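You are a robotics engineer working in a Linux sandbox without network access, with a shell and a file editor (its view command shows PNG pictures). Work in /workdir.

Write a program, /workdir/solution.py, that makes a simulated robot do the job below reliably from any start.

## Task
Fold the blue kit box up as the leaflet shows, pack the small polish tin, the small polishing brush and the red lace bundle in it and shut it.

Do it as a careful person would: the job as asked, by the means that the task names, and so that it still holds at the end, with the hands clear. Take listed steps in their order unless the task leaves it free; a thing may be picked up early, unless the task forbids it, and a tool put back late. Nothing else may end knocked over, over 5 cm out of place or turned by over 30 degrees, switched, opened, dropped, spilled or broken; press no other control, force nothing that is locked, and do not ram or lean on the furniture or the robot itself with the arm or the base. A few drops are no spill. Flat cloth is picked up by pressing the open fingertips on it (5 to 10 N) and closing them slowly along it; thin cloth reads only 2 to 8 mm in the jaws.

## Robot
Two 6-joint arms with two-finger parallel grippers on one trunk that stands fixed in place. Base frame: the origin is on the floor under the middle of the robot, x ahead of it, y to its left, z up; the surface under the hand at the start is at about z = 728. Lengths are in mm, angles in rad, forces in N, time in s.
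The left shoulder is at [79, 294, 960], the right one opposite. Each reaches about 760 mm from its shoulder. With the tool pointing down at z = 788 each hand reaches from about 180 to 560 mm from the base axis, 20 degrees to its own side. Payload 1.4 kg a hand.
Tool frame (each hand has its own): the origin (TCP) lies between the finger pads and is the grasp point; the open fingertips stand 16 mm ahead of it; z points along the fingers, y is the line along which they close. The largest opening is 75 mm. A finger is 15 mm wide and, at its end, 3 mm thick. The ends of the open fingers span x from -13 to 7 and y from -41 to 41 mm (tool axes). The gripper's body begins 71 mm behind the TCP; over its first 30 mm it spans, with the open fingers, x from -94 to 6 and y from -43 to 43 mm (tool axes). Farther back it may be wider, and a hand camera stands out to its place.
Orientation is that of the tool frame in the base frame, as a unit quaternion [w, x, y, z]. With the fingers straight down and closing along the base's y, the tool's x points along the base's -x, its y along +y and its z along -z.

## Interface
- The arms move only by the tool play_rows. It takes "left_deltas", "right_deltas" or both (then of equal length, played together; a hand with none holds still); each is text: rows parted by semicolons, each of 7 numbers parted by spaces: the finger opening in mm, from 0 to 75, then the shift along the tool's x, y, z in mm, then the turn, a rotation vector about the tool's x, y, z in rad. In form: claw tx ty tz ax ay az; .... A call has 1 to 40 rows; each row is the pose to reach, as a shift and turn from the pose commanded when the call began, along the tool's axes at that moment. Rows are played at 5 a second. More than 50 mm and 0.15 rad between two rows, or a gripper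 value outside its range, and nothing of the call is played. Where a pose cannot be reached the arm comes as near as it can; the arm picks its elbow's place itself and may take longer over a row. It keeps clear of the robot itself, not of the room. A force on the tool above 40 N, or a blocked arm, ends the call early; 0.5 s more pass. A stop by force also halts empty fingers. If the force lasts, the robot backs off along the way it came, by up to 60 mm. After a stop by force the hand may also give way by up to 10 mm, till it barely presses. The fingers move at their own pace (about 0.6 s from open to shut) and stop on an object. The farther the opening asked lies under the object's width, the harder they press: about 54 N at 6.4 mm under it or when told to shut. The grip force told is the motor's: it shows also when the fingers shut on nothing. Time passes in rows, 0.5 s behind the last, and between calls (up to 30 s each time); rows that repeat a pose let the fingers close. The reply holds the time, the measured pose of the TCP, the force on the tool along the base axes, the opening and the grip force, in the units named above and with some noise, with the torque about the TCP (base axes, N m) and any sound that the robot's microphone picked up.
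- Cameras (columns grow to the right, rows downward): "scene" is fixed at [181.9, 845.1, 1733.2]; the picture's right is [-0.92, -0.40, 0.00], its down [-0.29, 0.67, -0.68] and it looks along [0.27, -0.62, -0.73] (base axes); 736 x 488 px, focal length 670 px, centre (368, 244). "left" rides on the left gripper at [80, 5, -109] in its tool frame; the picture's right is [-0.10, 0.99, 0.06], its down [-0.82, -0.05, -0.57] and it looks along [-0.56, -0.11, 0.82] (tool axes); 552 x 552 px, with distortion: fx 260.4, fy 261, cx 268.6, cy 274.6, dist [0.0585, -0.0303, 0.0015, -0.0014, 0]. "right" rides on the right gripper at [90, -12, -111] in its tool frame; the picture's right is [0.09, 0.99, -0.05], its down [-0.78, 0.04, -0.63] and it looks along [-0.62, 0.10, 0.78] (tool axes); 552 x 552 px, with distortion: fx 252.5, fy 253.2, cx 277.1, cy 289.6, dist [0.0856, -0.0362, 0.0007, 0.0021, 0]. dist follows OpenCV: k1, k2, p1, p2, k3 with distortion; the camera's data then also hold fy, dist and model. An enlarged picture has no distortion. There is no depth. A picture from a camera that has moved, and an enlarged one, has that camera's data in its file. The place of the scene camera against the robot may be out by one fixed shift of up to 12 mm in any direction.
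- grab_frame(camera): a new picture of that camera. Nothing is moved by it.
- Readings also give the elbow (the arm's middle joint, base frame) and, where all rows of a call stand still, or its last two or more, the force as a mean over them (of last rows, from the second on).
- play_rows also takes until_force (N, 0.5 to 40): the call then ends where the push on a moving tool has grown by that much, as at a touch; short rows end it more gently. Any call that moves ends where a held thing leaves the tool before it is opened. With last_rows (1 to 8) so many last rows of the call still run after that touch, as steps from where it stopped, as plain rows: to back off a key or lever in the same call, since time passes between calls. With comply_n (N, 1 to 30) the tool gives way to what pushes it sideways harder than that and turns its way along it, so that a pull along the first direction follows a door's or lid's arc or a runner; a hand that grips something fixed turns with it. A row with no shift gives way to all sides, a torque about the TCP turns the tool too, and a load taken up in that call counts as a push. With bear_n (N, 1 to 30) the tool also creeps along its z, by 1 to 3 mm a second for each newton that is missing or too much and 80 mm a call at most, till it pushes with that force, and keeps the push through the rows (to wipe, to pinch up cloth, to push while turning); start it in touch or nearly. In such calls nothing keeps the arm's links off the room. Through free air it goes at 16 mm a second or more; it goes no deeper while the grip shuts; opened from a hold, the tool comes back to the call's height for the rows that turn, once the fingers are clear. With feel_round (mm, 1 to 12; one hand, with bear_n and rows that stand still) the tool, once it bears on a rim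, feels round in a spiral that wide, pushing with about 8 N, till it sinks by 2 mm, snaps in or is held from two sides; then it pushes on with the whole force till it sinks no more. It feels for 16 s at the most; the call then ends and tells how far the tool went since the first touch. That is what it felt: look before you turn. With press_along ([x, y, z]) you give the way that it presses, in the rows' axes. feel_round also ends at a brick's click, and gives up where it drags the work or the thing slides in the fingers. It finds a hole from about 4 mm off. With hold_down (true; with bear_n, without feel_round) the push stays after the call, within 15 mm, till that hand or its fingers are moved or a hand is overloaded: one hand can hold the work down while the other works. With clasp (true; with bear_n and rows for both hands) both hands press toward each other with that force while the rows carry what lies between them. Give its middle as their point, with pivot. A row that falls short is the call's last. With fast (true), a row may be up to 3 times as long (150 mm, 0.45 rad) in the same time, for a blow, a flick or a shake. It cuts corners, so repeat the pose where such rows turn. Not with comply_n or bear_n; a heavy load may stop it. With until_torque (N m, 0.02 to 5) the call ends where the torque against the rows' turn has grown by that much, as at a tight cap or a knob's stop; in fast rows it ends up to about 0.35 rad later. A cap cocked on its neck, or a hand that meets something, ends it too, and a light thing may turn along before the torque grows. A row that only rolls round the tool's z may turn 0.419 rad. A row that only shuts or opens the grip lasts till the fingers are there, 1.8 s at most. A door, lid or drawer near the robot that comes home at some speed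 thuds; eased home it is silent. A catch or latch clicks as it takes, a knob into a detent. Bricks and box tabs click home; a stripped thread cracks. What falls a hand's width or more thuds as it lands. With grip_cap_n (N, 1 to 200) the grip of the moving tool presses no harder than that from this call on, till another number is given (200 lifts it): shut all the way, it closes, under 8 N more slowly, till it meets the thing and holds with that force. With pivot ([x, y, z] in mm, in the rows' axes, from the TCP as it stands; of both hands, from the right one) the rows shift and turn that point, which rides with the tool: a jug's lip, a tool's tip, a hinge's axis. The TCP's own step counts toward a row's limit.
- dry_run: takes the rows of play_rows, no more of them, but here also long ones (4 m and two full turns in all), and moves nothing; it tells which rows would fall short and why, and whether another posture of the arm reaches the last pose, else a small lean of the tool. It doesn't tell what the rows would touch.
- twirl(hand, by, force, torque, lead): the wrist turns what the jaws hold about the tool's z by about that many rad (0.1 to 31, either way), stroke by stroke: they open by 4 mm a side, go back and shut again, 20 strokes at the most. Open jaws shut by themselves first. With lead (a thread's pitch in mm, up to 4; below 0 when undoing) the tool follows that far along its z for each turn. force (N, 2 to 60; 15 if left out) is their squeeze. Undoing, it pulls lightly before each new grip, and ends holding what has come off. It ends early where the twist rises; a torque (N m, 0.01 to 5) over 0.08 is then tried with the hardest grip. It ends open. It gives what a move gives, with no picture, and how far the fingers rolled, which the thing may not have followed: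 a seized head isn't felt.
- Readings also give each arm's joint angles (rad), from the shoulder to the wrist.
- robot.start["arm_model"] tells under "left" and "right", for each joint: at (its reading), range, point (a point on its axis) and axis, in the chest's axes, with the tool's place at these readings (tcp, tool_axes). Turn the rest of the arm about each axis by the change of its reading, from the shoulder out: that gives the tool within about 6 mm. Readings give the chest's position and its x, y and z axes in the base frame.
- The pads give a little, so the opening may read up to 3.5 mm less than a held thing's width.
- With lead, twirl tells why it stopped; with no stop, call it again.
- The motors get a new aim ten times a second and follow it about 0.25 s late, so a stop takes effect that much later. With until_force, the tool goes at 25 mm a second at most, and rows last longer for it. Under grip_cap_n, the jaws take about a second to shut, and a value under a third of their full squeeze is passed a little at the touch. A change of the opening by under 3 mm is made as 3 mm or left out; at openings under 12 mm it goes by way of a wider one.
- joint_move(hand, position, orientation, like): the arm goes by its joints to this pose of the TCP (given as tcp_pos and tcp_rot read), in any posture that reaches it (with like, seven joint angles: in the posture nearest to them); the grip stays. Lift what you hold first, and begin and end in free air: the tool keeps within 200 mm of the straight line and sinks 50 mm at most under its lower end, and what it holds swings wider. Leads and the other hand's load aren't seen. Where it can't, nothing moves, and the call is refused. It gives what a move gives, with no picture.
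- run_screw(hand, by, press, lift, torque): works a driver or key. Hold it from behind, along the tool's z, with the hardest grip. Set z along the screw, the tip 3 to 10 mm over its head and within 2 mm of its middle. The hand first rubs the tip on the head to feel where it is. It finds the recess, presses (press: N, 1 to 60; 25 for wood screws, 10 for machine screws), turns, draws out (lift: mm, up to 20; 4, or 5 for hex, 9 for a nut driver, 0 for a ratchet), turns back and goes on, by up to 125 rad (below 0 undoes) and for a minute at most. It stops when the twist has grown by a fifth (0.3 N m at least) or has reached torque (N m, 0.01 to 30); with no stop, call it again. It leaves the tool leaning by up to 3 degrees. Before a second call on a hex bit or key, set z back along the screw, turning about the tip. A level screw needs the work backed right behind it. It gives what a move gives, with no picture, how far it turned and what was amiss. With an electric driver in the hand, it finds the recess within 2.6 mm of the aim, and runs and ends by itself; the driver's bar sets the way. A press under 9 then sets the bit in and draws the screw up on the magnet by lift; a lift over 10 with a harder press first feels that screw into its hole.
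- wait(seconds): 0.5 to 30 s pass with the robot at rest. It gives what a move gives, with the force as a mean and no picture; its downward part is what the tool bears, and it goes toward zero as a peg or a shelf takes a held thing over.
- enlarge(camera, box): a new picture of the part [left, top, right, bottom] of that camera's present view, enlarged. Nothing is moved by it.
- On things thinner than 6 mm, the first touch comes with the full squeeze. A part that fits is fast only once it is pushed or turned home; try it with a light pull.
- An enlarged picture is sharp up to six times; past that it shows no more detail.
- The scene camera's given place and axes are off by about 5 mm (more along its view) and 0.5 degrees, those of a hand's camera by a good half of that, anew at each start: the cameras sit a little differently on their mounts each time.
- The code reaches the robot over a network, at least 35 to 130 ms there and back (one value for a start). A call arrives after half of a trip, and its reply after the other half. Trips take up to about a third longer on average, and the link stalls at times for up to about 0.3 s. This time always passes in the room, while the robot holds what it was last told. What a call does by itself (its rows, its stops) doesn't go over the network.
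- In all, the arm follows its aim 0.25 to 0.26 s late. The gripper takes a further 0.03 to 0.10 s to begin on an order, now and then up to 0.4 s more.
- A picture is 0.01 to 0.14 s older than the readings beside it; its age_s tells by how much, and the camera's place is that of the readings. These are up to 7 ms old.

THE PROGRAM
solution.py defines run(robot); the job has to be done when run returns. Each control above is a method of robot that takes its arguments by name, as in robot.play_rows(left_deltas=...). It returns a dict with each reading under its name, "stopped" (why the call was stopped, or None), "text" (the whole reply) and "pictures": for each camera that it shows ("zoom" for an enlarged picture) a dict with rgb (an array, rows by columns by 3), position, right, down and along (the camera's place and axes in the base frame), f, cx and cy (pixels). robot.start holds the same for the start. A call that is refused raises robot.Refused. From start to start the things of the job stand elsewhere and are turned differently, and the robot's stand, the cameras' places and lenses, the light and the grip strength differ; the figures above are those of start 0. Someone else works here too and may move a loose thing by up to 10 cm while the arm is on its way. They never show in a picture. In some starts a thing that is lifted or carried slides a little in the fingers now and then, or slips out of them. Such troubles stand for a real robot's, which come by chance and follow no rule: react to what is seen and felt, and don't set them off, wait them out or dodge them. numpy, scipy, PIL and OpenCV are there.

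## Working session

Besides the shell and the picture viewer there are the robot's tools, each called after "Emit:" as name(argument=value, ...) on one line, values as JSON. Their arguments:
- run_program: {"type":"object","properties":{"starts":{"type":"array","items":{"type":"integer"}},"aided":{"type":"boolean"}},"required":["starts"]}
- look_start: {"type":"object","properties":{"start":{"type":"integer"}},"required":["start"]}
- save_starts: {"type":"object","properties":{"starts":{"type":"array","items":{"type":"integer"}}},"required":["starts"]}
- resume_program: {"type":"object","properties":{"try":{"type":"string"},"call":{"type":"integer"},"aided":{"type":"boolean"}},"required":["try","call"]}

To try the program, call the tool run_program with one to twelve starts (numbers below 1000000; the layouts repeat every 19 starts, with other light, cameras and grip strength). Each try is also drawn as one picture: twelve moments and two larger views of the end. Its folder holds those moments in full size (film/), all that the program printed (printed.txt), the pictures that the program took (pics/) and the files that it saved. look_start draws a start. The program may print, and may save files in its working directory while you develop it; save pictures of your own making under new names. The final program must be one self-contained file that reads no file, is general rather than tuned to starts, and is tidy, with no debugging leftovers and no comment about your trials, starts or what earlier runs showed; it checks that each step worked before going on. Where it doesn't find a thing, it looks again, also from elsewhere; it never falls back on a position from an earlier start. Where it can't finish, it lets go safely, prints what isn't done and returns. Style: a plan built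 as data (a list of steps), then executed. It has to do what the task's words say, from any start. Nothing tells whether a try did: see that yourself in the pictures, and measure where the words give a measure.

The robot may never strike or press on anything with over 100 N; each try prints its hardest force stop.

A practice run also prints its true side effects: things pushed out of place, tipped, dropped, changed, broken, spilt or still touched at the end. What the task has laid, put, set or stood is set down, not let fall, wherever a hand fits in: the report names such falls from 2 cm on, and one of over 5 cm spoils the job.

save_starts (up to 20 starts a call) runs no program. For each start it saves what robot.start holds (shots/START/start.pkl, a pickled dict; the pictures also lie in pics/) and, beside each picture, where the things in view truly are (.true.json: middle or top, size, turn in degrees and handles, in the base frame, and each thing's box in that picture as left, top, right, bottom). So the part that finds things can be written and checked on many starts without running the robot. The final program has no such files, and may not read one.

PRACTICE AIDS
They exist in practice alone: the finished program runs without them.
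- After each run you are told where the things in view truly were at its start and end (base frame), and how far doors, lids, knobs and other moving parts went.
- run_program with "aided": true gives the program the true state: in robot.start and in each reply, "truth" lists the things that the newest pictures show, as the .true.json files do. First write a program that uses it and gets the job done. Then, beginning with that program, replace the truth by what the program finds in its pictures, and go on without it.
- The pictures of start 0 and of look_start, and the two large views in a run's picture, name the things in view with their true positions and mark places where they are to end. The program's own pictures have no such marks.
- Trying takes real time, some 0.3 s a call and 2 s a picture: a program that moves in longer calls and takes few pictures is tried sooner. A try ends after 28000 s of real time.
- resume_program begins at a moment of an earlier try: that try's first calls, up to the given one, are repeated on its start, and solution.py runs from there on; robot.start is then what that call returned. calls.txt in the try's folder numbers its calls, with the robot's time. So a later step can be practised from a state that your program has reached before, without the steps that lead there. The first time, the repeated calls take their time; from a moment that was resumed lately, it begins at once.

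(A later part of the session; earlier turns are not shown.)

```bash
cd /workdir; wc -l src/*; cat src/a_core.py
```

```text
  326 src/a_core.py
  146 src/b_box.py
  303 src/c_view.py
  181 src/d_things.py
  200 src/e_job.py
  166 src/f_carry.py
  181 src/g_prepare.py
  257 src/h_fold.py
   97 src/i_shut.py
   91 src/z_plan.py
 1948 total
"""Folds a flat mailer box, packs three shoe-care things in it and shuts it."""
from contextlib import suppress
from dataclasses import dataclass, field, replace
from itertools import product

import cv2
import numpy as np
from scipy.linalg import block_diag
from scipy.spatial.transform import Rotation

LEFT, RIGHT = HANDS = ('left', 'right')
OTHER = {LEFT: RIGHT, RIGHT: LEFT}
SIDE = {LEFT: 1.0, RIGHT: -1.0}
X, Y, Z = np.eye(3)


class Failed(Exception):
    """A step did not have the effect that it should have."""


class Slipped(Failed):
    """A move ended because something has left the jaws."""


# ---------------------------------------------------------------- geometry

def vec(*values):
    return np.array(values, float)


def unit(v):
    return np.asarray(v, float) / np.linalg.norm(v)


def exp(turn):
    return cv2.Rodrigues(np.asarray(turn, float))[0]


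def log(matrix):
    return Rotation.from_matrix(matrix).as_rotvec()


def rot(axis, degrees):
    return exp(unit(axis) * np.radians(degrees))


def wrap(degrees):
    return (degrees + 180) % 360 - 180


def limit(v, size):
    return v * min(1.0, size / (np.linalg.norm(v) + 1e-9))


# -------------------------------------------------------------------- arms

LEFT_FOOT = vec(60, 300, 960)
TIP = 16.0                                  # from the TCP to the fingertips
WRIST_TO_TIP = vec(44, 0, 166.3 + TIP)
DOWN = np.diag([-1.0, 1.0, -1.0])
STIFFNESS = vec(80, 80, 80, 10, 10, 10) * 1e3               # N mm / rad
FRICTION = vec([6.5, 21, 10, 13, 10, 11], [5.5, 21, 17, 13, 11, 11]) * 1e-3
JOINT_LOW = vec(-2.0, -1.5, 0.38, -1.53, -1.53, -2.05)
JOINT_HIGH = vec(2.0, 2.0, 3.04, 1.53, 1.53, 2.05)

# What parts the readings from the true pose, and the spread of each part.
OFFSET, LASH, SAG, GAIN, MOUNT, LENS = (slice(i, i + 6) for i in range(0, 36, 6))
ERROR_SPREAD = np.r_[[.03] * 6, [.001] * 6, .002, .002, .002, .015, .015, .02, [.012] * 6,
                     8, 8, 8, .008, .008, .008, 2.5, 2.5, 2.5, .005, .005, .005]
ERROR_MEAN = np.r_[[0] * 6, -.0026, -.001, 0, -.0005, -.001, -.001, [0] * 24]


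@dataclass
class Goal:
    """Where the point between the fingertips is to be, and what it is to press with."""
    tip: np.ndarray
    axes: np.ndarray
    gap: float
    force: np.ndarray = field(default_factory=lambda: np.zeros(3))

    @property
    def tcp(self):
        return self.tip - TIP * self.axes[:, 2]

    def steps_to(self, other, step, turn):
        return 1 + int(max(np.linalg.norm(other.tip - self.tip) / step, np.linalg.norm(other.force - self.force) / 2,
                           np.linalg.norm(log(self.axes.T @ other.axes)) / turn))

    def towards(self, other, share):
        return Goal(self.tip + (other.tip - self.tip) * share,
                    self.axes @ exp(log(self.axes.T @ other.axes) * share), other.gap,
                    self.force + (other.force - self.force) * share)

    def shifted(self, by=0):
        return replace(self, tip=self.tip + by, force=np.zeros(3))

    def drawn_back(self, by):
        return self.shifted(-by * self.axes[:, 2])

    def raised_to(self, level):
        return self.shifted(Z * max(0, level - self.tip[2]))


class Arm:
    """One arm's kinematics, its calibration and what it was last told."""

    def __init__(self, name, reply):
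        self.name, self.side = name, SIDE[name]
        self.foot = LEFT_FOOT * (1, self.side, 1)
        self.error = ERROR_MEAN.copy()
        self.friction = FRICTION.copy()
        self.sense = np.zeros(6)
        self.read(reply)
        self.command = Goal(*self.forward(self.joints), self.gap)
        self.goal = Goal(*self.pose(), float(np.clip(self.gap, 0, 75)))

    def read(self, reply):
        self.posture = [float(angle) for angle in reply[self.name + '_joint angles']]
        q, s = self.posture, self.side
        self.joints = vec(-s * q[0], q[1], q[3], q[4], s * (q[5] - np.pi / 2), s * q[6])
        self.gap = reply[self.name + '_opening']

    def chain(self, q):
        """A point on each joint's axis, the axes, and the pose of the fingertips."""
        swing = exp(Z * q[0])
        shoulder = self.foot + swing @ vec(20, 0, 0)
        elbow = shoulder + swing @ exp(Y * q[1]) @ vec(0, 0, 264)
        cuff = elbow + swing @ exp(Y * (q[1] + q[2] - np.pi / 2)) @ vec(245, 0, 60)
        pitch = swing @ exp(Y * (q[1] + q[2] + q[3] - np.pi))
        wrist = cuff - 74 * pitch[:, 2]
        axes = pitch @ exp(X * q[4]) @ exp(Z * q[5]) @ DOWN
        return (np.array([self.foot, shoulder, elbow, cuff, wrist, wrist]),
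                np.array([Z, swing[:, 1], swing[:, 1], swing[:, 1], pitch[:, 0], -axes[:, 2]]),
                wrist + axes @ WRIST_TO_TIP, axes)

    def forward(self, q):
        return self.chain(q)[2:]

    def inverse(self, tip, axes):
        wrist = tip - axes @ WRIST_TO_TIP - self.foot
        swing = np.arctan2(wrist[1], wrist[0])
        back = exp(-Z * swing)
        m = back @ axes @ DOWN
        pitch = np.arctan2(m[0, 2], m[2, 2])
        x, _, z = back @ wrist + exp(Y * pitch) @ vec(0, 0, 74) - vec(20, 0, 0)
        upper, fore = 264, np.hypot(245, 60)
        bend = np.arccos(np.clip((x * x + z * z - upper ** 2 - fore ** 2) / (2 * upper * fore), -1, 1))
        lift = np.arctan2(x, z) - np.arctan2(fore * np.sin(bend), upper + fore * np.cos(bend))
        elbow = bend + np.arctan2(60, 245)
        return vec(swing, lift, elbow, pitch + np.pi - lift - elbow,
                   -np.arcsin(np.clip(m[1, 2], -1, 1)), np.arctan2(m[1, 0], m[1, 1]))

    def jacobian(self, q):
        points, directions, tip, _ = self.chain(q)
        return np.cross(directions, tip - points).T

    def causes(self, q, sense):
        """What each joint's misreading grows with: nothing, direction, load and angle."""
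        p, directions, _, axes = self.chain(q)
        masses = [(1, 1.47, (p[1] + p[2]) / 2), (2, .98, (p[2] + p[3]) / 2), (3, .47, p[4]),
                  (4, .4, p[4]), (5, .7, p[4] + axes @ vec(10, 0, 85))]
        load = sum((np.cross(at - p, -.00981 * kg * Z) * directions).sum(1) * (np.arange(6) <= link)
                   for link, kg, at in masses)
        return np.array([np.ones(6), sense, load, q - vec(-.6 * self.side, .6, 1.6, .5, 0, 0)])

    def misreading(self, q, sense):
        return (self.causes(q, sense) * self.error[:24].reshape(4, 6)).sum(0)

    def pose(self, q=None, sense=None):
        """The true pose of the fingertips at these readings (the latest, if none are given)."""
        q, sense = (self.joints, self.sense) if q is None else (q, sense)
        tip, axes = self.forward(q + self.misreading(q, sense))
        shift, turn = self.error[MOUNT][:3], exp(self.error[MOUNT][3:])
        return self.foot + shift + turn @ (tip - self.foot), turn @ axes

    def sensitivity(self, q, sense, point):
        """How a point on the hand shifts and turns with each of the errors."""
        points, directions, _, axes = self.chain(q)
        joints, one, none = np.c_[np.cross(directions, point - points), directions].T, np.eye(3), np.zeros((3, 3))
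        return np.hstack([joints * cause for cause in self.causes(q, sense)]
                         + [np.block([[one, np.cross(one, point - self.foot).T, axes, none], [none, one, none, axes]])])

    def solve(self, goal):
        """The readings at which the fingertips truly are at the goal."""
        shift, turn = self.error[MOUNT][:3], exp(self.error[MOUNT][3:])
        q = self.inverse(self.foot + turn.T @ (goal.tip - self.foot - shift), turn.T @ goal.axes)
        return q - self.misreading(q - self.error[OFFSET], self.sense)

    def strain(self, goal):
        """0 where the goal is reached with ease; grows as joints near their ends or the hand the robot's body."""
        q = self.solve(goal)
        return (100 * np.maximum(np.maximum(q - JOINT_HIGH, JOINT_LOW - q) + (0, 0, .15, .06, .06, .06), 0).sum()
                + max(12 - body_clearance(self.balls(goal)), 0))

    def eased(self, goal):
        """The goal, with the hand leaning back as far as the wrist needs it to."""
        for _ in range(12):
            q = self.solve(goal)
            if q[3] < JOINT_HIGH[3] - .05 and q[2] > JOINT_LOW[2] + .1:
                break
            goal = replace(goal, axes=rot(exp(Z * q[0]) @ Y, -3) @ goal.axes)
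        return goal

    def compliance(self):
        """How far the fingertips give way to a force."""
        j = self.jacobian(self.joints)
        return j / STIFFNESS @ j.T

    def lag(self):
        return self.goal.tip - self.pose()[0]

    def orders(self, goals):
        """Poses to command so that the soft, sticking joints follow the goals."""
        last, out = self.solve(self.goal), []
        for goal in goals:
            q = self.solve(goal)
            self.sense = np.clip(self.sense + (q - last) / .002, -1, 1)
            last = q = self.solve(goal)
            lead = (self.friction[0] * (1 + self.sense) - self.friction[1] * (1 - self.sense)) / 2
            order = q + lead + goal.force @ self.jacobian(q) / STIFFNESS
            out.append(Goal(*self.forward(np.clip(order, JOINT_LOW, JOINT_HIGH)), goal.gap))
        return out

    def rows(self, orders):
        origin, axes = self.command.tcp, self.command.axes
        return ';'.join(' '.join(f'{v:.5f}' for v in (np.clip(order.gap, 0, 75), *(order.tcp - origin) @ axes, *log(axes.T @ order.axes)))
                        for order in orders)

    def learn_friction(self):
        """After a free move: how far each joint came to rest short of its order."""
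        short = (self.inverse(self.command.tip, self.command.axes) - self.joints) * self.sense
        for j in np.flatnonzero(np.abs(self.sense) == 1):
            way = int(self.sense[j] < 0)
            self.friction[way, j] += .3 * np.clip(short[j] - self.friction[way, j], -.006, .006)

    def balls(self, goal):
        """Spheres (x, y, z, radius) that cover the hand and the forearm."""
        half = goal.gap / 2
        local = [(-44, 0, -131, 35), (-44, 0, -181, 36), (20, 0, -124, 12), (55, 0, -131, 12), (90, 0, -134, 24)]
        for s in (1, -1):
            local += [(-3, s * (half + 2), -8, 8), (-12, s * (half + 4), -31, 14), (-25, s * (half + 4), -61, 22),
                      (-80, s * (half + 6), -76, 14), (-15, s * 30, -91, 25), (-70, s * 30, -91, 25)]
        local = np.array(local)
        p, directions = self.chain(self.inverse(goal.tip, goal.axes))[:2]
        links = [p[4] + 60 * directions[4], (p[3] + p[4]) / 2, *np.linspace(p[3], p[2], 7)]
        return np.r_[np.c_[local[:, :3] @ goal.axes.T + goal.tip, local[:, 3]], np.c_[links, [36] * 9]]


def body_clearance(balls):
    """The room between spheres and the plate that the arms stand on."""
    ahead, off = balls[:, 0] - 170, np.maximum(792 - balls[:, 2], balls[:, 2] - 864)
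    return (np.hypot(np.maximum(ahead, 0), np.maximum(off, 0)) - balls[:, 3]).min()


def clearance(a, b):
    return (np.linalg.norm(a[:, None, :3] - b[None, :, :3], axis=2) - a[:, None, 3] - b[None, :, 3]).min(initial=1000)


def subdivide(starts, paths, step, turn):
    """Cuts the hands' paths into short steps, as many for one hand as for the other."""
    fine = {hand: [starts[hand]] for hand in paths}
    for i in range(max(map(len, paths.values()))):
        legs = {hand: (fine[hand][-1], path[min(i, len(path) - 1)]) for hand, path in paths.items()}
        count = max(a.steps_to(b, step, turn) for a, b in legs.values())
        for hand, (a, b) in legs.items():
            fine[hand] += [a.towards(b, (k + 1) / count) for k in range(count)]
    return {hand: path[1:] for hand, path in fine.items()}


class Rig:
    """Moves both arms in true base-frame coordinates."""

    def __init__(self, robot):
        self.robot = robot
        self.arms = {hand: Arm(hand, robot.start) for hand in HANDS}
        self.clicks = 0

    def read(self, reply):
        for arm in self.arms.values():
            arm.read(reply)
        self.clicks += reply['text'].count('click')
        return reply

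    def wait(self, seconds):
        self.read(self.robot.wait(seconds=seconds))

    def move(self, paths, step=20, turn=.08, hold=1):
        """Takes each hand through its list of goals; the hands keep in step."""
        orders = {}
        for hand, path in subdivide({hand: arm.goal for hand, arm in self.arms.items()}, paths, step, turn).items():
            orders[hand] = self.arms[hand].orders(path)
            orders[hand] += orders[hand][-1:] * hold
            self.arms[hand].goal = path[-1]
        rows = subdivide({hand: arm.command for hand, arm in self.arms.items()}, orders, 46, .145)
        for first in range(0, max(map(len, rows.values())), 40):
            self.play({hand: rows[hand][first:first + 40] for hand in rows})

    def play(self, rows):
        reply = self.read(self.robot.play_rows(**{hand + '_deltas': self.arms[hand].rows(rows[hand]) for hand in rows}))
        short = [line for line in reply['text'].splitlines() if 'out of reach' in line]
        for hand, path in rows.items():
            arm = self.arms[hand]
            arm.command = path[-1]
            if reply['stopped'] or any(line.startswith(hand) for line in short):
                arm.command = Goal(*arm.forward(arm.joints), arm.goal.gap)
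                arm.goal = Goal(*arm.pose(), arm.goal.gap)
        if reply['stopped'] or short:
            why = reply['stopped'] or short[0]
            raise (Slipped if 'left the tool' in why else Failed)(f'a move was cut short ({why})')

    def travel(self, goals, level, hold=2):
        """Takes the hands up to a level, across with the wrists turning the way they can, and down to the goals."""
        paths = {}
        for hand, goal in goals.items():
            arm = self.arms[hand]
            start, end = (arm.eased(g.raised_to(level)) for g in (arm.goal, goal))
            postures = np.linspace(arm.inverse(start.tip, start.axes), arm.inverse(end.tip, end.axes), 4)
            paths[hand] = [arm.eased(Goal(tip, arm.forward(q)[1], gap)) for tip, q, gap in
                           zip(np.linspace(start.tip, end.tip, 4), postures, [start.gap] + [end.gap] * 3)] + [goal]
        self.move(paths, step=28, turn=.12, hold=hold)

    def realign(self, hand):
        """After a stop the commanded pose is known only roughly; a joint move sets it afresh."""
        order = self.arms[hand].command
        self.read(self.robot.joint_move(hand=hand, position=order.tcp.tolist(), like=self.arms[hand].posture,
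                                        orientation=np.roll(Rotation.from_matrix(order.axes).as_quat(), 1).tolist()))
```

```bash
cd /workdir; cat src/b_box.py src/e_job.py
```

```text
# ----------------------------------------------------------- the box's shape
#
# Box frame: the origin is on the table under the middle of the floor, X runs along
# the front wall to the right, Y from the front wall to the lid, and Z is up.

CARD = 3.0
BLANK_MIDDLE = vec(0, 54, 0)


def flipped(outline):
    return [(-x, y) for x, y in reversed(outline)]


def symmetric(half):
    return half + flipped(half)


def cut_blank():
    """For each panel: the panel it hangs on, a point on the crease, its axis, and the convex outline."""
    panels = {
        'floor': (None, (0, 0), X, symmetric([(96.5, -66.5), (96.5, 66.5)])),
        'front wall': ('floor', (0, -66.5), -X, symmetric([(98, -111.5), (98, -66.5)])),
        'wall top': ('front wall', (0, -111.5), -X, symmetric([(94, -118.5), (94, -111.5)])),
        'inner wall': ('wall top', (0, -118.5), -X, symmetric([(90.3, -160.6), (94, -118.5)])),
        'back wall': ('floor', (0, 66.5), X, symmetric([(96.5, 66.5), (96.5, 111.5)])),
        'lid': ('back wall', (0, 111.5), X, symmetric([(92.3, 111.5), (92.3, 234.5)])),
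        'flap': ('lid', (0, 234.5), X, symmetric([(87, 234.5), (76, 270.8)]))}
    for hand, drawn in (RIGHT, list), (LEFT, flipped):
        s, side = -SIDE[hand], hand + ' side'
        panels.update({
            side: ('floor', (96.5 * s, 0), -s * Y, drawn([(96.5, -63.5), (141.5, -63.5), (141.5, 63.5), (96.5, 63.5)])),
            hand + ' front ear': (side, (0, -63.2), -X, drawn(
                [(99.6, -121.3), (129.5, -121.3), (139.7, -102), (139.7, -63.2), (99.6, -63.2)])),
            hand + ' back ear': (side, (0, 63.2), X, drawn(
                [(99.6, 63.2), (139.7, 63.2), (139.7, 96), (129.5, 115.3), (99.6, 115.3)])),
            hand + ' wing': ('lid', (92.3 * s, 0), -s * Y, drawn(
                [(92.3, 118), (98, 119.5), (104, 123), (110, 128.5), (116, 136), (129, 159), (129, 213.5),
                 (92.3, 227.5)])),
            hand + ' tab': ('inner wall', (0, -160.6), -X, drawn([(36, -160.6), (38, -163.6), (68, -163.6), (70, -160.6)]))})
    return panels


class Panel:
    """One rigid piece of the blank, with points spread along the rims of its two faces."""

    def __init__(self, parent, point, axis, outline):
        self.parent, self.point, self.axis = parent, vec(*point, CARD / 2), axis
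        corners = np.c_[outline, np.zeros(len(outline))]
        runs = np.roll(corners, -1, 0) - corners
        self.corners = np.r_[corners, corners + CARD * Z]
        self.normals = np.array([np.cross(unit(run), Z) for run in runs])
        self.bounds = (self.normals * corners).sum(1)
        rim = [(corner + run * (k + .5) / count + z * Z, unit(run))
               for corner, run in zip(corners, runs) for count in [int(np.linalg.norm(run) / 5)]
               for k in range(count) for z in (0, CARD)]
        self.rim, self.tangents = map(np.array, zip(*rim))

    def covers(self, points):
        return (points @ self.normals.T <= self.bounds).all(-1)


PANELS = {name: Panel(*data) for name, data in cut_blank().items()}
CREASES = [name for name in PANELS if name != 'floor' and not name.endswith('tab')]
ON_CREASE = {name: np.any([other.covers(panel.rim + .5 * np.cross(panel.tangents, Z)) for key, other in PANELS.items()
                           if key == panel.parent or other.parent == name], 0) for name, panel in PANELS.items()}


def lineage(name):
    """The creases that move a panel."""
    return [] if name == 'floor' else lineage(PANELS[name].parent) + [name]


class Box:
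    """Where the box stands and how far each crease is folded, in degrees."""

    def __init__(self, origin, yaw, angles=None):
        self.origin, self.yaw = np.array(origin, float), yaw
        self.angles = dict(angles or dict.fromkeys(CREASES, 0.0))

    @property
    def axes(self):
        return rot(Z, self.yaw)

    @property
    def middle(self):
        return self.origin + self.axes @ BLANK_MIDDLE

    def spread(self, points):
        """Points on the table, from the box frame to the base frame."""
        return points @ self.axes[:2, :2].T + self.origin[:2]

    def is_near(self, other, shift, turn):
        return np.linalg.norm((self.origin - other.origin)[:2]) < shift and abs(wrap(self.yaw - other.yaw)) < turn

    def with_middle(self, middle, yaw):
        return Box(middle - rot(Z, yaw) @ BLANK_MIDDLE, wrap(yaw), self.angles)

    def frames(self):
        """For each panel the turn and the shift that take it from the drawing to the base frame."""
        frames = {None: (self.axes, self.origin)}
        for name, panel in PANELS.items():
            turn, shift = frames[panel.parent]
            fold = rot(panel.axis, self.angles.get(name, 0))
            frames[name] = turn @ fold, shift + turn @ (panel.point - fold @ panel.point)
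        del frames[None]
        return frames

    def solids(self):
        return [PANELS[name].corners @ turn.T + shift for name, (turn, shift) in self.frames().items()]

    def raised_card(self):
        """Spheres (x, y, z, radius) all over the panels that stand off the table."""
        rims = [PANELS[name].rim[::5] @ turn.T + shift for name, (turn, shift) in self.frames().items()]
        points = np.concatenate([share * rim + (1 - share) * rim.mean(0) for rim in rims for share in (1, .7, .35)])
        return np.c_[points, np.full(len(points), CARD / 2)][points[:, 2] > self.origin[2] + 10]

    def cast(self, eye, targets):
        """How far toward each target the card is first met (1 is there), and whether on a blue face."""
        nearest, blue = np.full(targets.shape[:-1], np.inf), np.zeros(targets.shape[:-1], bool)
        for name, (turn, shift) in self.frames().items():
            start, rays = (eye - shift) @ turn, (targets - eye) @ turn
            for z in (0, CARD):
                far = (z - start[2]) / (rays[..., 2] + 1e-12)
                hit = PANELS[name].covers(start + rays * far[..., None]) & (far > 0) & (far < nearest)
                nearest[hit], blue[hit] = far[hit], (z > 0) == (start[2] > 0)
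        return nearest, blue

    def edges(self, view, names=PANELS):
        """Where a view should show blue end: points, the way out of the blue in the picture, and panels."""
        frames, eye = self.frames(), view.camera()[0]
        points = np.concatenate([PANELS[n].rim @ frames[n][0].T + frames[n][1] for n in names])
        tangents = np.concatenate([PANELS[n].tangents @ frames[n][0].T for n in names])
        creased = np.concatenate([ON_CREASE[n] for n in names])
        owners = np.concatenate([[n] * len(PANELS[n].rim) for n in names])
        across = np.cross(tangents, points - eye)
        across *= (np.linalg.norm(points - eye, axis=1) / np.linalg.norm(across, axis=1) / view.focal[0])[:, None]
        nearest, blue = self.cast(eye, points + vec(-2.2, -.7, 0, .7, 2.2)[:, None, None] * across)
        blue |= creased & (np.abs(nearest - 1) < .02)
        bare = np.where(creased, np.isinf(nearest), ~blue)
        sign = (blue[:2].all(0) & bare[3:].all(0)) * 1.0 - (blue[3:].all(0) & bare[:2].all(0))
        pixels = view.project(points)
        keep = (sign != 0) & (nearest[2] > .99) & (sample(view.free, pixels) > .99)
        out = (view.project(points + sign[:, None] * across) - pixels)[keep]
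        return points[keep], out / np.linalg.norm(out, axis=1)[:, None], owners[keep]


# ------------------------------------------------------- the hands at the box
#
# Poses are told in the box frame as for the right hand; for the left hand they are mirrored.

UPRIGHT = vec([0, -1, 0], [-1, 0, 0], [0, 0, -1])


def aim(lean=0, toward=0, spin=0):
    """Tool axes: the wrist leans toward one heading, and the jaws close along another."""
    return rot(Z, toward) @ rot(Y, lean) @ rot(Z, spin - toward) @ UPRIGHT


def pose(point, axes, gap=0, force=(0, 0, 0), at=(0, 0, 0)):
    """The goal that brings a spot of the hand (from between its fingertips, in tool axes) to the point."""
    return Goal(point - axes @ at, axes, gap, vec(*force))


def placed(frame, hand, goal):
    """The goal in the base frame."""
    mirror = frame.axes * (-SIDE[hand], 1, 1)
    return Goal(frame.origin + mirror @ goal.tip, mirror @ goal.axes * (1, -SIDE[hand], 1), goal.gap, mirror @ goal.force)


def both(value):
    return dict.fromkeys(HANDS, value)


TABLE_FRAME = Box((0, 0, 730), -90)
ASIDE = pose((330, 300, 200), aim())
SURVEY = [pose((130, 380, 190), aim(0, 0, -20)), ASIDE, pose((400, 420, 225), aim(0, 0, 90)),
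          pose((400, 550, 230), aim(15, -90, 90)), pose((180, 550, 220), aim(15, -90, 90)), pose((180, 440, 200), aim(0, 0, 90))]
SEARCH = [pose((130, 320, 190), aim(0, 0, 60)), pose((260, 400, 190), aim()), pose((480, 330, 200), aim()),
          pose((500, 500, 225), aim(0, 0, 30)), pose((290, 580, 215), aim(15, -90, 20)), pose((130, 520, 200), aim(10, -90, 20))]
LOOKOUTS = [pose((140, 100, 150), aim(20, 0, 100)), pose((135, -15, 115), aim(0, 0, 10))]


class Job:
    """The robot and what it knows about the table."""

    def __init__(self, robot):
        self.rig = Rig(robot)
        self.arms = self.rig.arms
        self.doubts = {arm: np.diag(ERROR_SPREAD ** 2) for arm in self.arms.values()}
        self.box = self.table = self.turning_point = self.station = None
        self.places, self.stations = {}, {}

    def move(self, paths, **pace):
        self.rig.move({hand: [placed(self.box, hand, goal) for goal in path] for hand, path in paths.items()}, **pace)

    def travel(self, goals, level=90, hold=2):
        self.rig.travel({hand: placed(self.box, hand, goal) for hand, goal in goals.items()},
                        self.box.origin[2] + level, hold)

    def local(self, hand, vector):
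        return vector @ self.box.axes * (-SIDE[hand], 1, 1)

    def where(self, hand, at=(0, 0, 0)):
        """Where a spot of the hand has got to."""
        tip, axes = self.arms[hand].pose()
        return self.local(hand, tip + axes * (1, -SIDE[hand], 1) @ at - self.box.origin)

    def follow(self, hand, grip):
        """Takes the box to have moved with the hand that holds it by this grip."""
        goal, (tip, axes) = placed(self.box, hand, grip), self.arms[hand].pose()
        turn = np.degrees(log(axes @ goal.axes.T)[2])
        origin = tip + rot(Z, turn) @ (self.box.origin - goal.tip)
        self.box = Box((*origin[:2], self.box.origin[2]), self.box.yaw + turn, self.box.angles)

    def hold_down(self, hand, force):
        """Sets the hand down on the card under it and presses."""
        goal = self.arms[hand].goal
        goal = goal.shifted(Z * (self.box.origin[2] + CARD - goal.tip[2]))
        self.rig.move({hand: [goal, replace(goal, force=-force * Z)]}, step=6)

    def feel_table(self, hand):
        """Lowers the hand till it touches; tells how far over its former goal that is."""
        arm = self.arms[hand]
        goal = arm.goal
        self.rig.move({hand: [replace(goal.shifted(-10 * Z), force=-1.5 * Z)]}, step=6, hold=3)
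        return arm.pose()[0][2] - goal.tip[2]

    def ease_off(self, hand):
        goal = self.arms[hand].goal
        self.rig.move({hand: [goal.shifted(), goal.shifted(15 * Z)]}, step=6)

    def snap(self, hands=HANDS):
        """Pictures from hands that have come to rest in free air."""
        views = []
        for hand in hands:
            self.arms[hand].learn_friction()
            picture = self.rig.robot.grab_frame(camera=hand)['pictures'][hand]
            views.append(View(picture, self.arms[hand], self.arms[OTHER[hand]]))
        return views

    def look_from(self, poses, frame, level=90):
        views = []
        for goal in poses:
            self.rig.travel({hand: arm.eased(placed(frame, hand, goal)) for hand, arm in self.arms.items()},
                            frame.origin[2] + level, hold=4)
            views += self.snap()
        return views

    def look(self, expected):
        """Measures the box anew, beginning with the expected angles of the creases that were worked on."""
        for _ in range(3):
            last = self.box
            views = self.look_from(LOOKOUTS, Box(last.origin, np.clip(last.yaw, -110, -70)))
            box = measure_box(last, views, expected)
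            self.box = box or match_silhouette(last, self.look_from(SURVEY[:2], TABLE_FRAME, 190), 220, range(0, 360, 6))[0]
            if box and box.is_near(last, 25, 10):
                return views
        raise Failed('the box is not seen clearly')

    def outlines(self, but=None):
        return [place.outline(thing) for thing, place in self.places.items() if thing is not but]

    def expect_card(self, hands, thickness=CARD):
        for hand in hands:
            if not thickness - 2.2 < self.arms[hand].gap < thickness + 4:
                raise Failed(f'the {hand} jaws read {self.arms[hand].gap:.1f} mm where they should hold {thickness:.0f} mm of card')

    def let_go(self):
        """Stops pressing, opens the jaws and draws the hands back, up and out to their sides."""
        paths, middle = {}, (self.box or TABLE_FRAME).origin
        for hand, arm in self.arms.items():
            rest = Goal(*arm.pose(), arm.goal.gap)
            loose = replace(rest, gap=min(arm.gap + 14 * (arm.gap > 1), 75))
            clear = arm.eased(loose.drawn_back(35).raised_to(middle[2] + 90))
            paths[hand] = rest, loose, clear, clear.shifted(arm.side * Y * max(170 - arm.side * (clear.tip - middle)[1], 0))
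        for k in range(4):
            with suppress(Failed, self.rig.robot.Refused):
                self.rig.move({hand: [path[k]] for hand, path in paths.items()}, step=10, hold=3)
        for hand in HANDS:
            with suppress(self.rig.robot.Refused):
                self.rig.realign(hand)


class Push:
    """Moves a hand against a resistance, adding the force that its lag asks for."""

    def __init__(self, job, hand, gain=.6):
        self.job, self.hand, self.gain, self.extra = job, hand, gain, np.zeros(3)

    def to(self, goal, low, high, axes=np.eye(3), hold=1):
        """The force is kept between low and high along the axes."""
        force = np.clip(goal.force @ axes + self.extra, low, high)
        self.go(replace(goal, force=axes @ force), hold)
        arm, ways = self.job.arms[self.hand], self.job.local(self.hand, np.eye(3)) @ axes
        give = ways.T @ arm.compliance() @ ways
        wanted = give @ force + self.gain * arm.lag() @ ways
        for k in [0, 1, 2] * 30:
            force[k] = np.clip(force[k] + (wanted[k] - give[k] @ force) / give[k, k], low[k], high[k])
        self.extra = force - goal.force @ axes

    def go(self, goal, hold):
        self.job.move({self.hand: [goal]}, step=6, hold=hold)


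class BracedPush(Push):
    """A push that the other hand takes up; the goals move along with that hand."""

    def __init__(self, job, hand):
        super().__init__(job, hand, .5)
        self.brace = job.arms[OTHER[hand]]
        self.start = self.brace.pose()

    def go(self, goal, hold=1):
        goal, (tip, axes) = placed(self.job.box, self.hand, goal), self.brace.pose()
        turn = exp(Z * log(axes @ self.start[1].T))
        goal.tip[:2] = (tip + turn @ (goal.tip - self.start[0]))[:2]
        self.job.rig.move({self.hand: [goal], self.brace.name: [replace(self.brace.goal, force=vec(*-goal.force[:2], -8))]},
                          step=6, hold=hold + 1)


class Hinge:
    """A crease as the hands meet it."""

    def __init__(self, point, axis, flat):
        self.point, self.axis, self.flat = vec(*point), axis, flat

    def axes(self, angle):
        """Outward along the panel, the way that it folds, and along the crease."""
        out = rot(self.axis, angle) @ self.flat
        return np.c_[out, np.cross(self.axis, out), self.axis]

    def at(self, angle, out, ahead=0, along=0):
        return self.point + self.axes(angle) @ (out, ahead, along)

    def swing(self, goal, angle):
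        turn = rot(self.axis, angle)
        return Goal(self.point + turn @ (goal.tip - self.point), turn @ goal.axes, goal.gap, turn @ goal.force)


SIDE_HINGE = Hinge((96.5, 0, 1.5), -Y, X)
FRONT_HINGE = Hinge((0, -66.5, 1.5), -X, -Y)
BACK_HINGE = Hinge((0, 66.5, 1.5), X, Y)
WING_HINGE = Hinge((92.3, 180, 1.5), -Y, X)
FINGER_BACK = (0, 1.5, 0)
```

```bash
cd /workdir; cat src/h_fold.py src/z_plan.py
```

```text
# ------------------------------------------------------------------ folding

def pry_side(job, hand):
    """Presses the backs of the fingers on the side's cut edge and raises it, so that it stays ajar."""
    def on_edge(angle, inward, upward, out=45):
        return pose(SIDE_HINGE.at(angle, out - .35 * inward, -1.5), aim(-angle / 2), 0,
                    SIDE_HINGE.axes(angle) @ (-inward, upward, 0), FINGER_BACK)

    for _ in range(4):
        job.move({hand: [on_edge(0, 0, 0, 53).shifted(12 * Z), on_edge(0, 0, 0, 52), on_edge(0, 0, -3, 50)]}, step=5)
        job.move({hand: [on_edge(0, 4, -3), on_edge(0, 11.5, -4)]}, step=4, hold=2)
        job.move({hand: [on_edge(angle, 11.5, min(.26 * angle, 5.5)) for angle in (0, 14, 28, 42)]}, step=30, turn=.14, hold=0)
        if np.linalg.norm(job.arms[hand].lag()) < 15:
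            job.rig.wait(1.5)
            job.move({hand: [on_edge(30, 7, 2.5), on_edge(18, 2, 0), on_edge(18, 0, 0, 55)]}, step=5)
            return
        job.move({hand: [on_edge(42, 0, 0), on_edge(42, 0, 0, 75)]})


def fold_side(job, hand):
    """Pries the side ajar, wedges a finger under it and folds it well past upright, since it springs back."""
    def wedge(point, force=(0, 0, 0), lean=45):
        return pose(point, aim(lean), 30, force, (0, -15, 0))

    def folding(angle, out, ahead=0, force=0):
        return pose(SIDE_HINGE.at(angle, out, ahead), aim(np.clip(170 - angle, 15, 45)), 0,
                    SIDE_HINGE.axes(angle)[:, 1] * force, FINGER_BACK)

    helper = OTHER[hand]
    job.travel({helper: pose((46, 0, 20), aim(33, 0, 90), 20), hand: pose((150, 0, 25), aim())})
    job.hold_down(helper, 30)
    if job.box.angles[hand + ' side'] < 10:
        pry_side(job, hand)
    job.move({hand: [wedge((150, 0, 40), lean=20), wedge((150, 0, 8))]}, turn=.12)
    job.move({hand: [wedge((148, 0, 2), (0, 0, -.5)), wedge((130, 0, 2), (-1, 0, -.5))]}, step=5)
    push = Push(job, hand)
    for angle in 12, 30, 50, 70, 90:
        axes = SIDE_HINGE.axes(angle)
        push.to(wedge(SIDE_HINGE.at(angle, 33, -1.5), 5 * axes[:, 1]), (-2, -1, -1), (2, 14, 1), axes)
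    job.move({hand: [wedge((112, 0, 32), (-1, 0, 0)), wedge((128, 0, 22)), wedge((150, 0, 25)),
                     pose((145, 0, 18), aim(45)), pose((130, 0, 18), aim(45))]}, step=8)
    push = Push(job, hand)
    for angle in 45, 70, 90, 110, 128, 138, 149, 149, 149, 149, 149:
        push.to(folding(angle, 36, -1.5, angle / 35 if angle < 130 else 9), (-2, -1, -1), (2, 12, 1), SIDE_HINGE.axes(angle))
    job.rig.wait(5)
    job.move({hand: [folding(angle, 38) for angle in range(136, 60, -12)]}, step=5)
    job.ease_off(helper)


def fold_ear(job, hand, end):
    """Sweeps an ear in over the floor, pushing low down so that the side stays upright."""
    way = 1 if end == 'back' else -1
    hinge, helper = Hinge((96.5, 63.2 * way, 0), Z * way, Y * way), OTHER[hand]

    def on_ear(angle, out, height, force=1, facing=None):
        facing = angle if facing is None else facing
        axes = aim(np.interp(facing, (50, 110), (30, 15)), 0, np.clip(90 + way * (facing - 90), 10, 100 if way > 0 else 130))
        return pose(hinge.at(angle, out) + height * Z, axes, 0, force * hinge.axes(angle)[:, 1])

    job.travel({helper: pose((45, 0, 20), aim(26)), hand: pose((125, 106 * way, 12), on_ear(0, 0, 0).axes)}, 70)
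    job.hold_down(helper, 20)
    for part in ([(-15, 45, 12), (10, 45, 12), (35, 45, 12)], [(55, 43, 14)], [(75, 40, 18)], [(95, 37, 22)],
                 [(115, 37, 22), (136, 38, 20)]):
        job.move({hand: [on_ear(*spot) for spot in part]}, step=6)
    job.rig.wait(3)
    job.move({hand: [on_ear(angle, 42, 20, 0, 136) for angle in (115, 90, 70, 50)]}, step=8)
    job.ease_off(helper)


def grip_sides(job, grip):
    """Takes a side wall in each hand."""
    job.travel(both(replace(grip.shifted(42 * Z), gap=36)))
    job.move(both([replace(grip, gap=36)]), step=10)
    job.move(both([grip]), hold=4)
    job.expect_card(HANDS)


def release_sides(job, grip):
    job.move(both([replace(grip, gap=30)]), hold=3)
    job.move(both([replace(grip.shifted(42 * Z), gap=30)]))


def carry_tray(job, name):
    """Lifts the tray a little by its sides and sets it on a station."""
    job.station, station, grip = name, job.stations[name], pose((98, 0, 22), aim(12, -90))
    if job.box.is_near(station, 10, 4):
        return
    grip_sides(job, grip)
    job.move(both([grip.shifted(3 * Z)]))
    job.box = Box((*station.origin[:2], job.box.origin[2]), station.yaw, job.box.angles)
    job.move(both([grip.shifted(3 * Z), grip]), step=8, turn=.04, hold=3)
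    release_sides(job, grip)
    job.look({})


def rock(job, hinge, grips):
    """Rocks the tray over a crease, so that the table bends the panel beyond it; takes the first grip that is easy."""
    def strain(grip):
        return sum(arm.strain(placed(job.box, hand, goal)) for hand, arm in job.arms.items()
                   for goal in (grip, grip.shifted(42 * Z), hinge.swing(grip, -46)))

    grip = min(grips, key=strain)
    grip_sides(job, grip)
    job.move(both([replace(hinge.swing(grip, -angle), force=-min(angle / 8, 3) * Z) for angle in np.linspace(0, 46, 6)]))
    job.rig.wait(3)
    job.move(both([hinge.swing(grip, -angle) for angle in np.linspace(46, 0, 7)]))
    release_sides(job, grip)


def start_front_wall(job):
    rock(job, FRONT_HINGE, [pose((98, -20, 20), aim(lean, 90)) for lean in (15, 18, 12, 21, 9)])


def start_back_wall(job):
    rock(job, BACK_HINGE, [pose((98, -12, 20), aim(lean, -90)) for lean in range(37, 18, -3)])


ROLLING = aim(20, 0, 90)
ROLL_AT = 28.0                              # where along the front wall it is rolled
ASTRIDE = pose((ROLL_AT, -63, 12), ROLLING, 2)


def roll_front_wall(job, hand, curled):
    """Raises the front wall and rolls its inner wall over the ears, down to the floor."""
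    def on_inner_wall(wall, curl, out):
        top = FRONT_HINGE.at(wall, 45, 0, -ROLL_AT) + 7 * FRONT_HINGE.axes(wall + min(90, .6 * curl))[:, 0]
        return top + FRONT_HINGE.axes(wall + curl) @ (out, -2.5, 0)

    def raising(wall):
        way, gap = FRONT_HINGE.axes(wall)[:, 1], 30 * (wall > 60)
        if curled > 55:
            return pose(FRONT_HINGE.at(wall, 34, -1.5, -ROLL_AT), rot(X, 22) @ ROLLING, 60, 4 * way, (0, 30, 0))
        return pose(on_inner_wall(wall, curled, 41) - (0, 2, 13), ROLLING, gap, 3 * way, (0, -gap / 2, 0))

    helper, holding, rest = OTHER[hand], pose((43, 5, CARD), aim(27, 0, 15), 0, -30 * Z), job.box.angles['front wall']
    job.travel({helper: holding.shifted(17 * Z), hand: raising(rest).shifted(vec(0, -10, -2))}, 70)
    job.hold_down(helper, 30)
    for angles in (22, 35, 50), (65, 80), (95,):
        push = Push(job, hand)
        for angle in np.maximum(angles, rest):
            push.to(raising(angle), (-2, -1, -1), (2, 7, 1), FRONT_HINGE.axes(angle))
    for curl in range(30, 166, 15):
        if curl > curled:
            point, way = on_inner_wall(90, curl, 31), FRONT_HINGE.axes(90 + curl)[:, 1]
            gap = min(56, point[1] + 84)
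            job.move({hand: [pose(point, ROLLING, gap, 7 * way, (0, -gap / 2, 0))],
                      helper: [replace(holding, force=holding.force - 4 * max(way[1], 0) * Y)]}, step=6)
            if np.linalg.norm(job.arms[hand].lag()) > 22:
                raise Failed('the inner wall does not roll over')
    job.move({hand: [ASTRIDE]}, hold=5)
    job.ease_off(helper)


def lock_front_wall(job, hand):
    """Squeezes the rolled wall with one hand and presses on it with the other, till both tabs have clicked."""
    helper, on_top, arm = OTHER[hand], pose((60, -60, 48), aim(32)), job.arms[hand]
    curled = job.box.angles['wall top'] + job.box.angles['inner wall']
    if curled < 150 or job.box.angles['front wall'] < 75:
        job.rig.clicks = 0
        roll_front_wall(job, hand, min(curled, 115))
    else:
        job.travel({hand: replace(ASTRIDE, gap=56), helper: on_top.shifted(17 * Z)}, 70)
    for press in 30, 32, 34:
        job.move({hand: [ASTRIDE]}, hold=5)
        for _ in range(3):
            if arm.gap > 9.3:
                job.move({hand: [ASTRIDE.shifted(4 * Z), replace(ASTRIDE, force=-1.5 * Z), ASTRIDE]}, hold=5)
        if arm.gap < 7:
            raise Failed('the rolled wall is not between the fingers')
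        job.follow(hand, ASTRIDE)
        job.travel({helper: on_top}, 65)
        job.move({helper: [replace(on_top, force=-press * Z)]}, hold=5)
        job.rig.move({hand: [replace(arm.goal, gap=44)]}, hold=4)
        job.ease_off(helper)
        if job.rig.clicks >= 2:
            break
    job.rig.move({hand: [arm.goal.shifted(58 * Z)]})
    if job.rig.clicks < 2:
        raise Failed('the tabs have not clicked home')


def start_wings(job):
    """Takes a lid wing in each hand and turns them up, one after the other."""
    def on_wing(angle, gap=0, off=(0, 0, 0)):
        return BACK_HINGE.swing(pose(WING_HINGE.at(angle, 20) + off - 2 * Y, aim(90 - angle) @ rot(Y, -12), gap), slope)

    slope = job.box.angles['back wall']
    job.travel(both(on_wing(35, 50, (25, 0, -8))))
    job.move(both([on_wing(35, 50, (-8, 0, -12))]), step=10)
    job.move(both([on_wing(35, 30, (-3, 0, -9)), on_wing(35, 15, (0, 0, -4)), on_wing(35)]), hold=4)
    job.expect_card(HANDS)
    for right, left in ((60, 80, 105), (35, 35, 35)), ((85, 65, 55, 55), (55, 75, 90, 105)):
        job.move({RIGHT: [*map(on_wing, right)], LEFT: [*map(on_wing, left)]}, hold=6)
    job.move({RIGHT: [on_wing(57)], LEFT: [on_wing(80), on_wing(57)]})
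    job.move(both([on_wing(57, 14)]), hold=3)
    job.move(both([on_wing(57, 14, (22, 0, 34))]))


def fold_wing(job, hand):
    """Presses the lid on the table and folds a wing almost flat on it; it springs back to upright."""
    def facing(angle):
        return rot(X, 22) @ aim(np.clip(170 - angle, 20, 52))

    helper, holding, slope = OTHER[hand], aim(42, -30, 90), job.box.angles['back wall']
    way_down = [pose(BACK_HINGE.at(angle, 70, off, 25), holding) for angle, off in ((slope, 15), (slope / 2, 1.5), (0, 1.5))]
    job.travel({helper: way_down[0], hand: pose((144, 180, 50), facing(0))})
    job.move({helper: way_down[1:]}, step=6)
    job.hold_down(helper, 16)
    job.move({hand: [pose((135, 180, 15), facing(0)), pose((118, 180, 15), facing(0))]}, step=8, hold=2)
    push, reached = Push(job, hand), 50
    for _ in range(16):
        angle = min(reached + 20, 153)
        axes, force = WING_HINGE.axes(angle), (angle - 45) / 16
        push.to(pose(WING_HINGE.at(angle, 27.5, .37 * force - 1.5), facing(angle), 0, force * axes[:, 1], FINGER_BACK),
                (-1, 0, 0), (1, force + 8, 0), axes, hold=2)
        x, _, z = job.where(hand, FINGER_BACK) - WING_HINGE.at(angle, 0, .37 * force - 1.5)
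        reached = np.degrees(np.arctan2(z, x)) % 360
        if reached > 148:
            break
    job.rig.wait(3)
    job.move({hand: [pose(WING_HINGE.at(angle, 30), facing(angle)) for angle in range(150, 50, -15)]}, step=5)
    job.move({hand: [pose((144, 180, 40), facing(0))]})
    job.move({helper: way_down[::-1]}, step=6)


def on_lid(back, lid, goal):
    """A goal told from the lid's crease as if the lid stood upright, at these angles of back wall and lid."""
    turn = rot(X, back + lid - 90)
    return Goal(BACK_HINGE.at(back, 45) + turn @ goal.tip, turn @ goal.axes, goal.gap, turn @ goal.force)


def raise_back_and_fold_flap(job, hand):
    """Forks the flap, swings back wall and lid upright, then grips the flap and turns it in."""
    def forking(angle):
        return rot(Z, np.interp(angle, (20, 80), (-25, 0))) @ aim(55, 0, np.interp(angle, (20, 90), (10, 90)))

    def under_flap(angle, along, force=0):
        return pose(BACK_HINGE.at(angle, 186, -1.5, along), forking(angle), 50, force * BACK_HINGE.axes(angle)[:, 1], (0, -25, 0))

    def on_flap(back, lid, flap, gap=0):
        return on_lid(back, lid, pose((30, 0, 123) + 14 * rot(X, flap) @ Z, rot(X, flap) @ forking(90), gap))

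    helper, low = OTHER[hand], job.box.angles['back wall'] - 6.5
    job.travel({helper: pose((45, -22, 20), aim(28, -40, 70)), hand: under_flap(low, 140)}, 100)
    job.hold_down(helper, 24)
    job.move({hand: [under_flap(low, 64)]}, step=10)
    job.move({hand: [under_flap(angle, np.interp(angle, (35, 80), (60, 30)), 1.5) for angle in np.linspace(low + 11, 96, 6)]})
    job.move({hand: [on_lid(90, 8, pose((30, -12, 137), forking(90), 26)), on_flap(90, 8, 0)]}, hold=6)
    job.expect_card([hand])
    job.move({hand: [on_flap(75, 0, 40), on_flap(60, 0, 80), on_flap(42, 0, 116)]}, hold=2)
    job.rig.wait(2.5)
    job.move({hand: [on_flap(47, 0, 66)]})
    job.move({hand: [on_flap(47, 0, 66, 16)]}, hold=3)
    job.move({hand: [on_flap(47, 0, 66, 16).drawn_back(100)]})
    job.ease_off(helper)


# ----------------------------------------------------------------- the plan

@dataclass
class Step:
    name: str
    action: callable
    arguments: tuple = ()
    creases: dict = field(default_factory=dict)     # the least, the likely and the greatest angle after the step
    tries: int = 3
    by_sight: bool = True                           # whether the angles alone tell that it has worked


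FOLDING_ORDER = RIGHT, LEFT
PACKING_ORDER = TIN, BRUSH, LACES
PLAN = [
    Step('look over the table', survey),
    *[Step(f'set the {thing.name} out of the way', make_room, (thing,), tries=5) for thing in THINGS],
    Step('bring the flat box in front of the robot', bring_blank, ('sides',)),
    Step('gauge the hands against the box', gauge),
    *[Step(f'fold the {hand} side up', fold_side, (hand,),
           {hand + ' side': (70, 82, 105), hand + ' front ear': (-60, -13, 60), hand + ' back ear': (-60, -13, 60)}, tries=5)
      for hand in FOLDING_ORDER],
    *[Step(f'fold the {hand} back ear in', fold_ear, (hand, 'back'), {hand + ' back ear': (72, 87, 115)}) for hand in FOLDING_ORDER],
    Step('loosen the back wall', start_back_wall, (), {'back wall': (12, 18, 50)}),
    Step('move the tray to where the front wall can be worked', carry_tray, ('front',)),
    *[Step(f'fold the {hand} front ear in', fold_ear, (hand, 'front'), {hand + ' front ear': (72, 87, 115)}) for hand in FOLDING_ORDER],
    Step('loosen the front wall', start_front_wall, (), {'front wall': (13, 21, 60)}),
    Step('roll the front wall over and lock it', lock_front_wall, (RIGHT,),
         {'front wall': (82, 89.5, 98), 'wall top': (60, 84, 110), 'inner wall': (75, 95, 120)}, by_sight=False),
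    Step('move the tray to where the lid can be worked', carry_tray, ('lid',)),
    Step('loosen the lid wings', start_wings, (), {hand + ' wing': (35, 54, 125) for hand in HANDS}),
    *[Step(f'fold the {hand} lid wing in', fold_wing, (hand,), {hand + ' wing': (87, 96, 135)}) for hand in FOLDING_ORDER],
    Step('raise the back wall and fold the flap in', raise_back_and_fold_flap, (RIGHT,),
         {'back wall': (25, 41, 70), 'lid': (-15, 2, 30), 'flap': (48, 63, 100)}),
    *[Step(f'pack the {thing.name}', pack, PACKING_ORDER[:count], tries=6) for count, thing in enumerate(PACKING_ORDER, 1)],
    Step('shut the lid', shut_lid, (RIGHT,), {'back wall': (78, 87, 98), 'lid': (85, 94, 130), 'flap': (45, 86, 130)}),
]


def perform(job, step):
    """Does the step, after putting the box back on its station if it has strayed."""
    if job.station and step.action is not carry_tray and not job.box.is_near(job.stations[job.station], 25, 8):
        upright = all(job.box.angles[hand + ' side'] > 65 for hand in HANDS)
        (carry_tray if upright else bring_blank)(job, job.station)
    step.action(job, *step.arguments)


def measure(job, step):
    job.look({crease: likely for crease, (_, likely, _) in step.creases.items()})


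def check_creases(job, step):
    for crease, (least, _, greatest) in step.creases.items():
        if not least <= job.box.angles[crease] <= greatest:
            raise Failed(f'the {crease} stands at {job.box.angles[crease]:.0f} degrees')


def succeeds(job, step, action):
    try:
        action(job, step)
        return True
    except (Failed, job.rig.robot.Refused) as trouble:
        print(f'{step.name}: {trouble}')
        job.let_go()
        return False


def attempt(job, step):
    """Folding steps are judged by the angles that they leave; the other steps check themselves."""
    for _ in range(step.tries):
        done = succeeds(job, step, perform)
        if step.creases or job.station and not done:
            if not any(succeeds(job, step, measure) for _ in range(2)):
                return False
        if (done or step.creases and step.by_sight) and succeeds(job, step, check_creases):
            return True
    return False


def execute(job, steps):
    for index, step in enumerate(steps):
        if not attempt(job, step):
            print('Not done:', '; '.join(left.name for left in steps[index:]))
            return
    print('The box is folded, packed and shut.')


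def run(robot):
    execute(Job(robot), PLAN)
```

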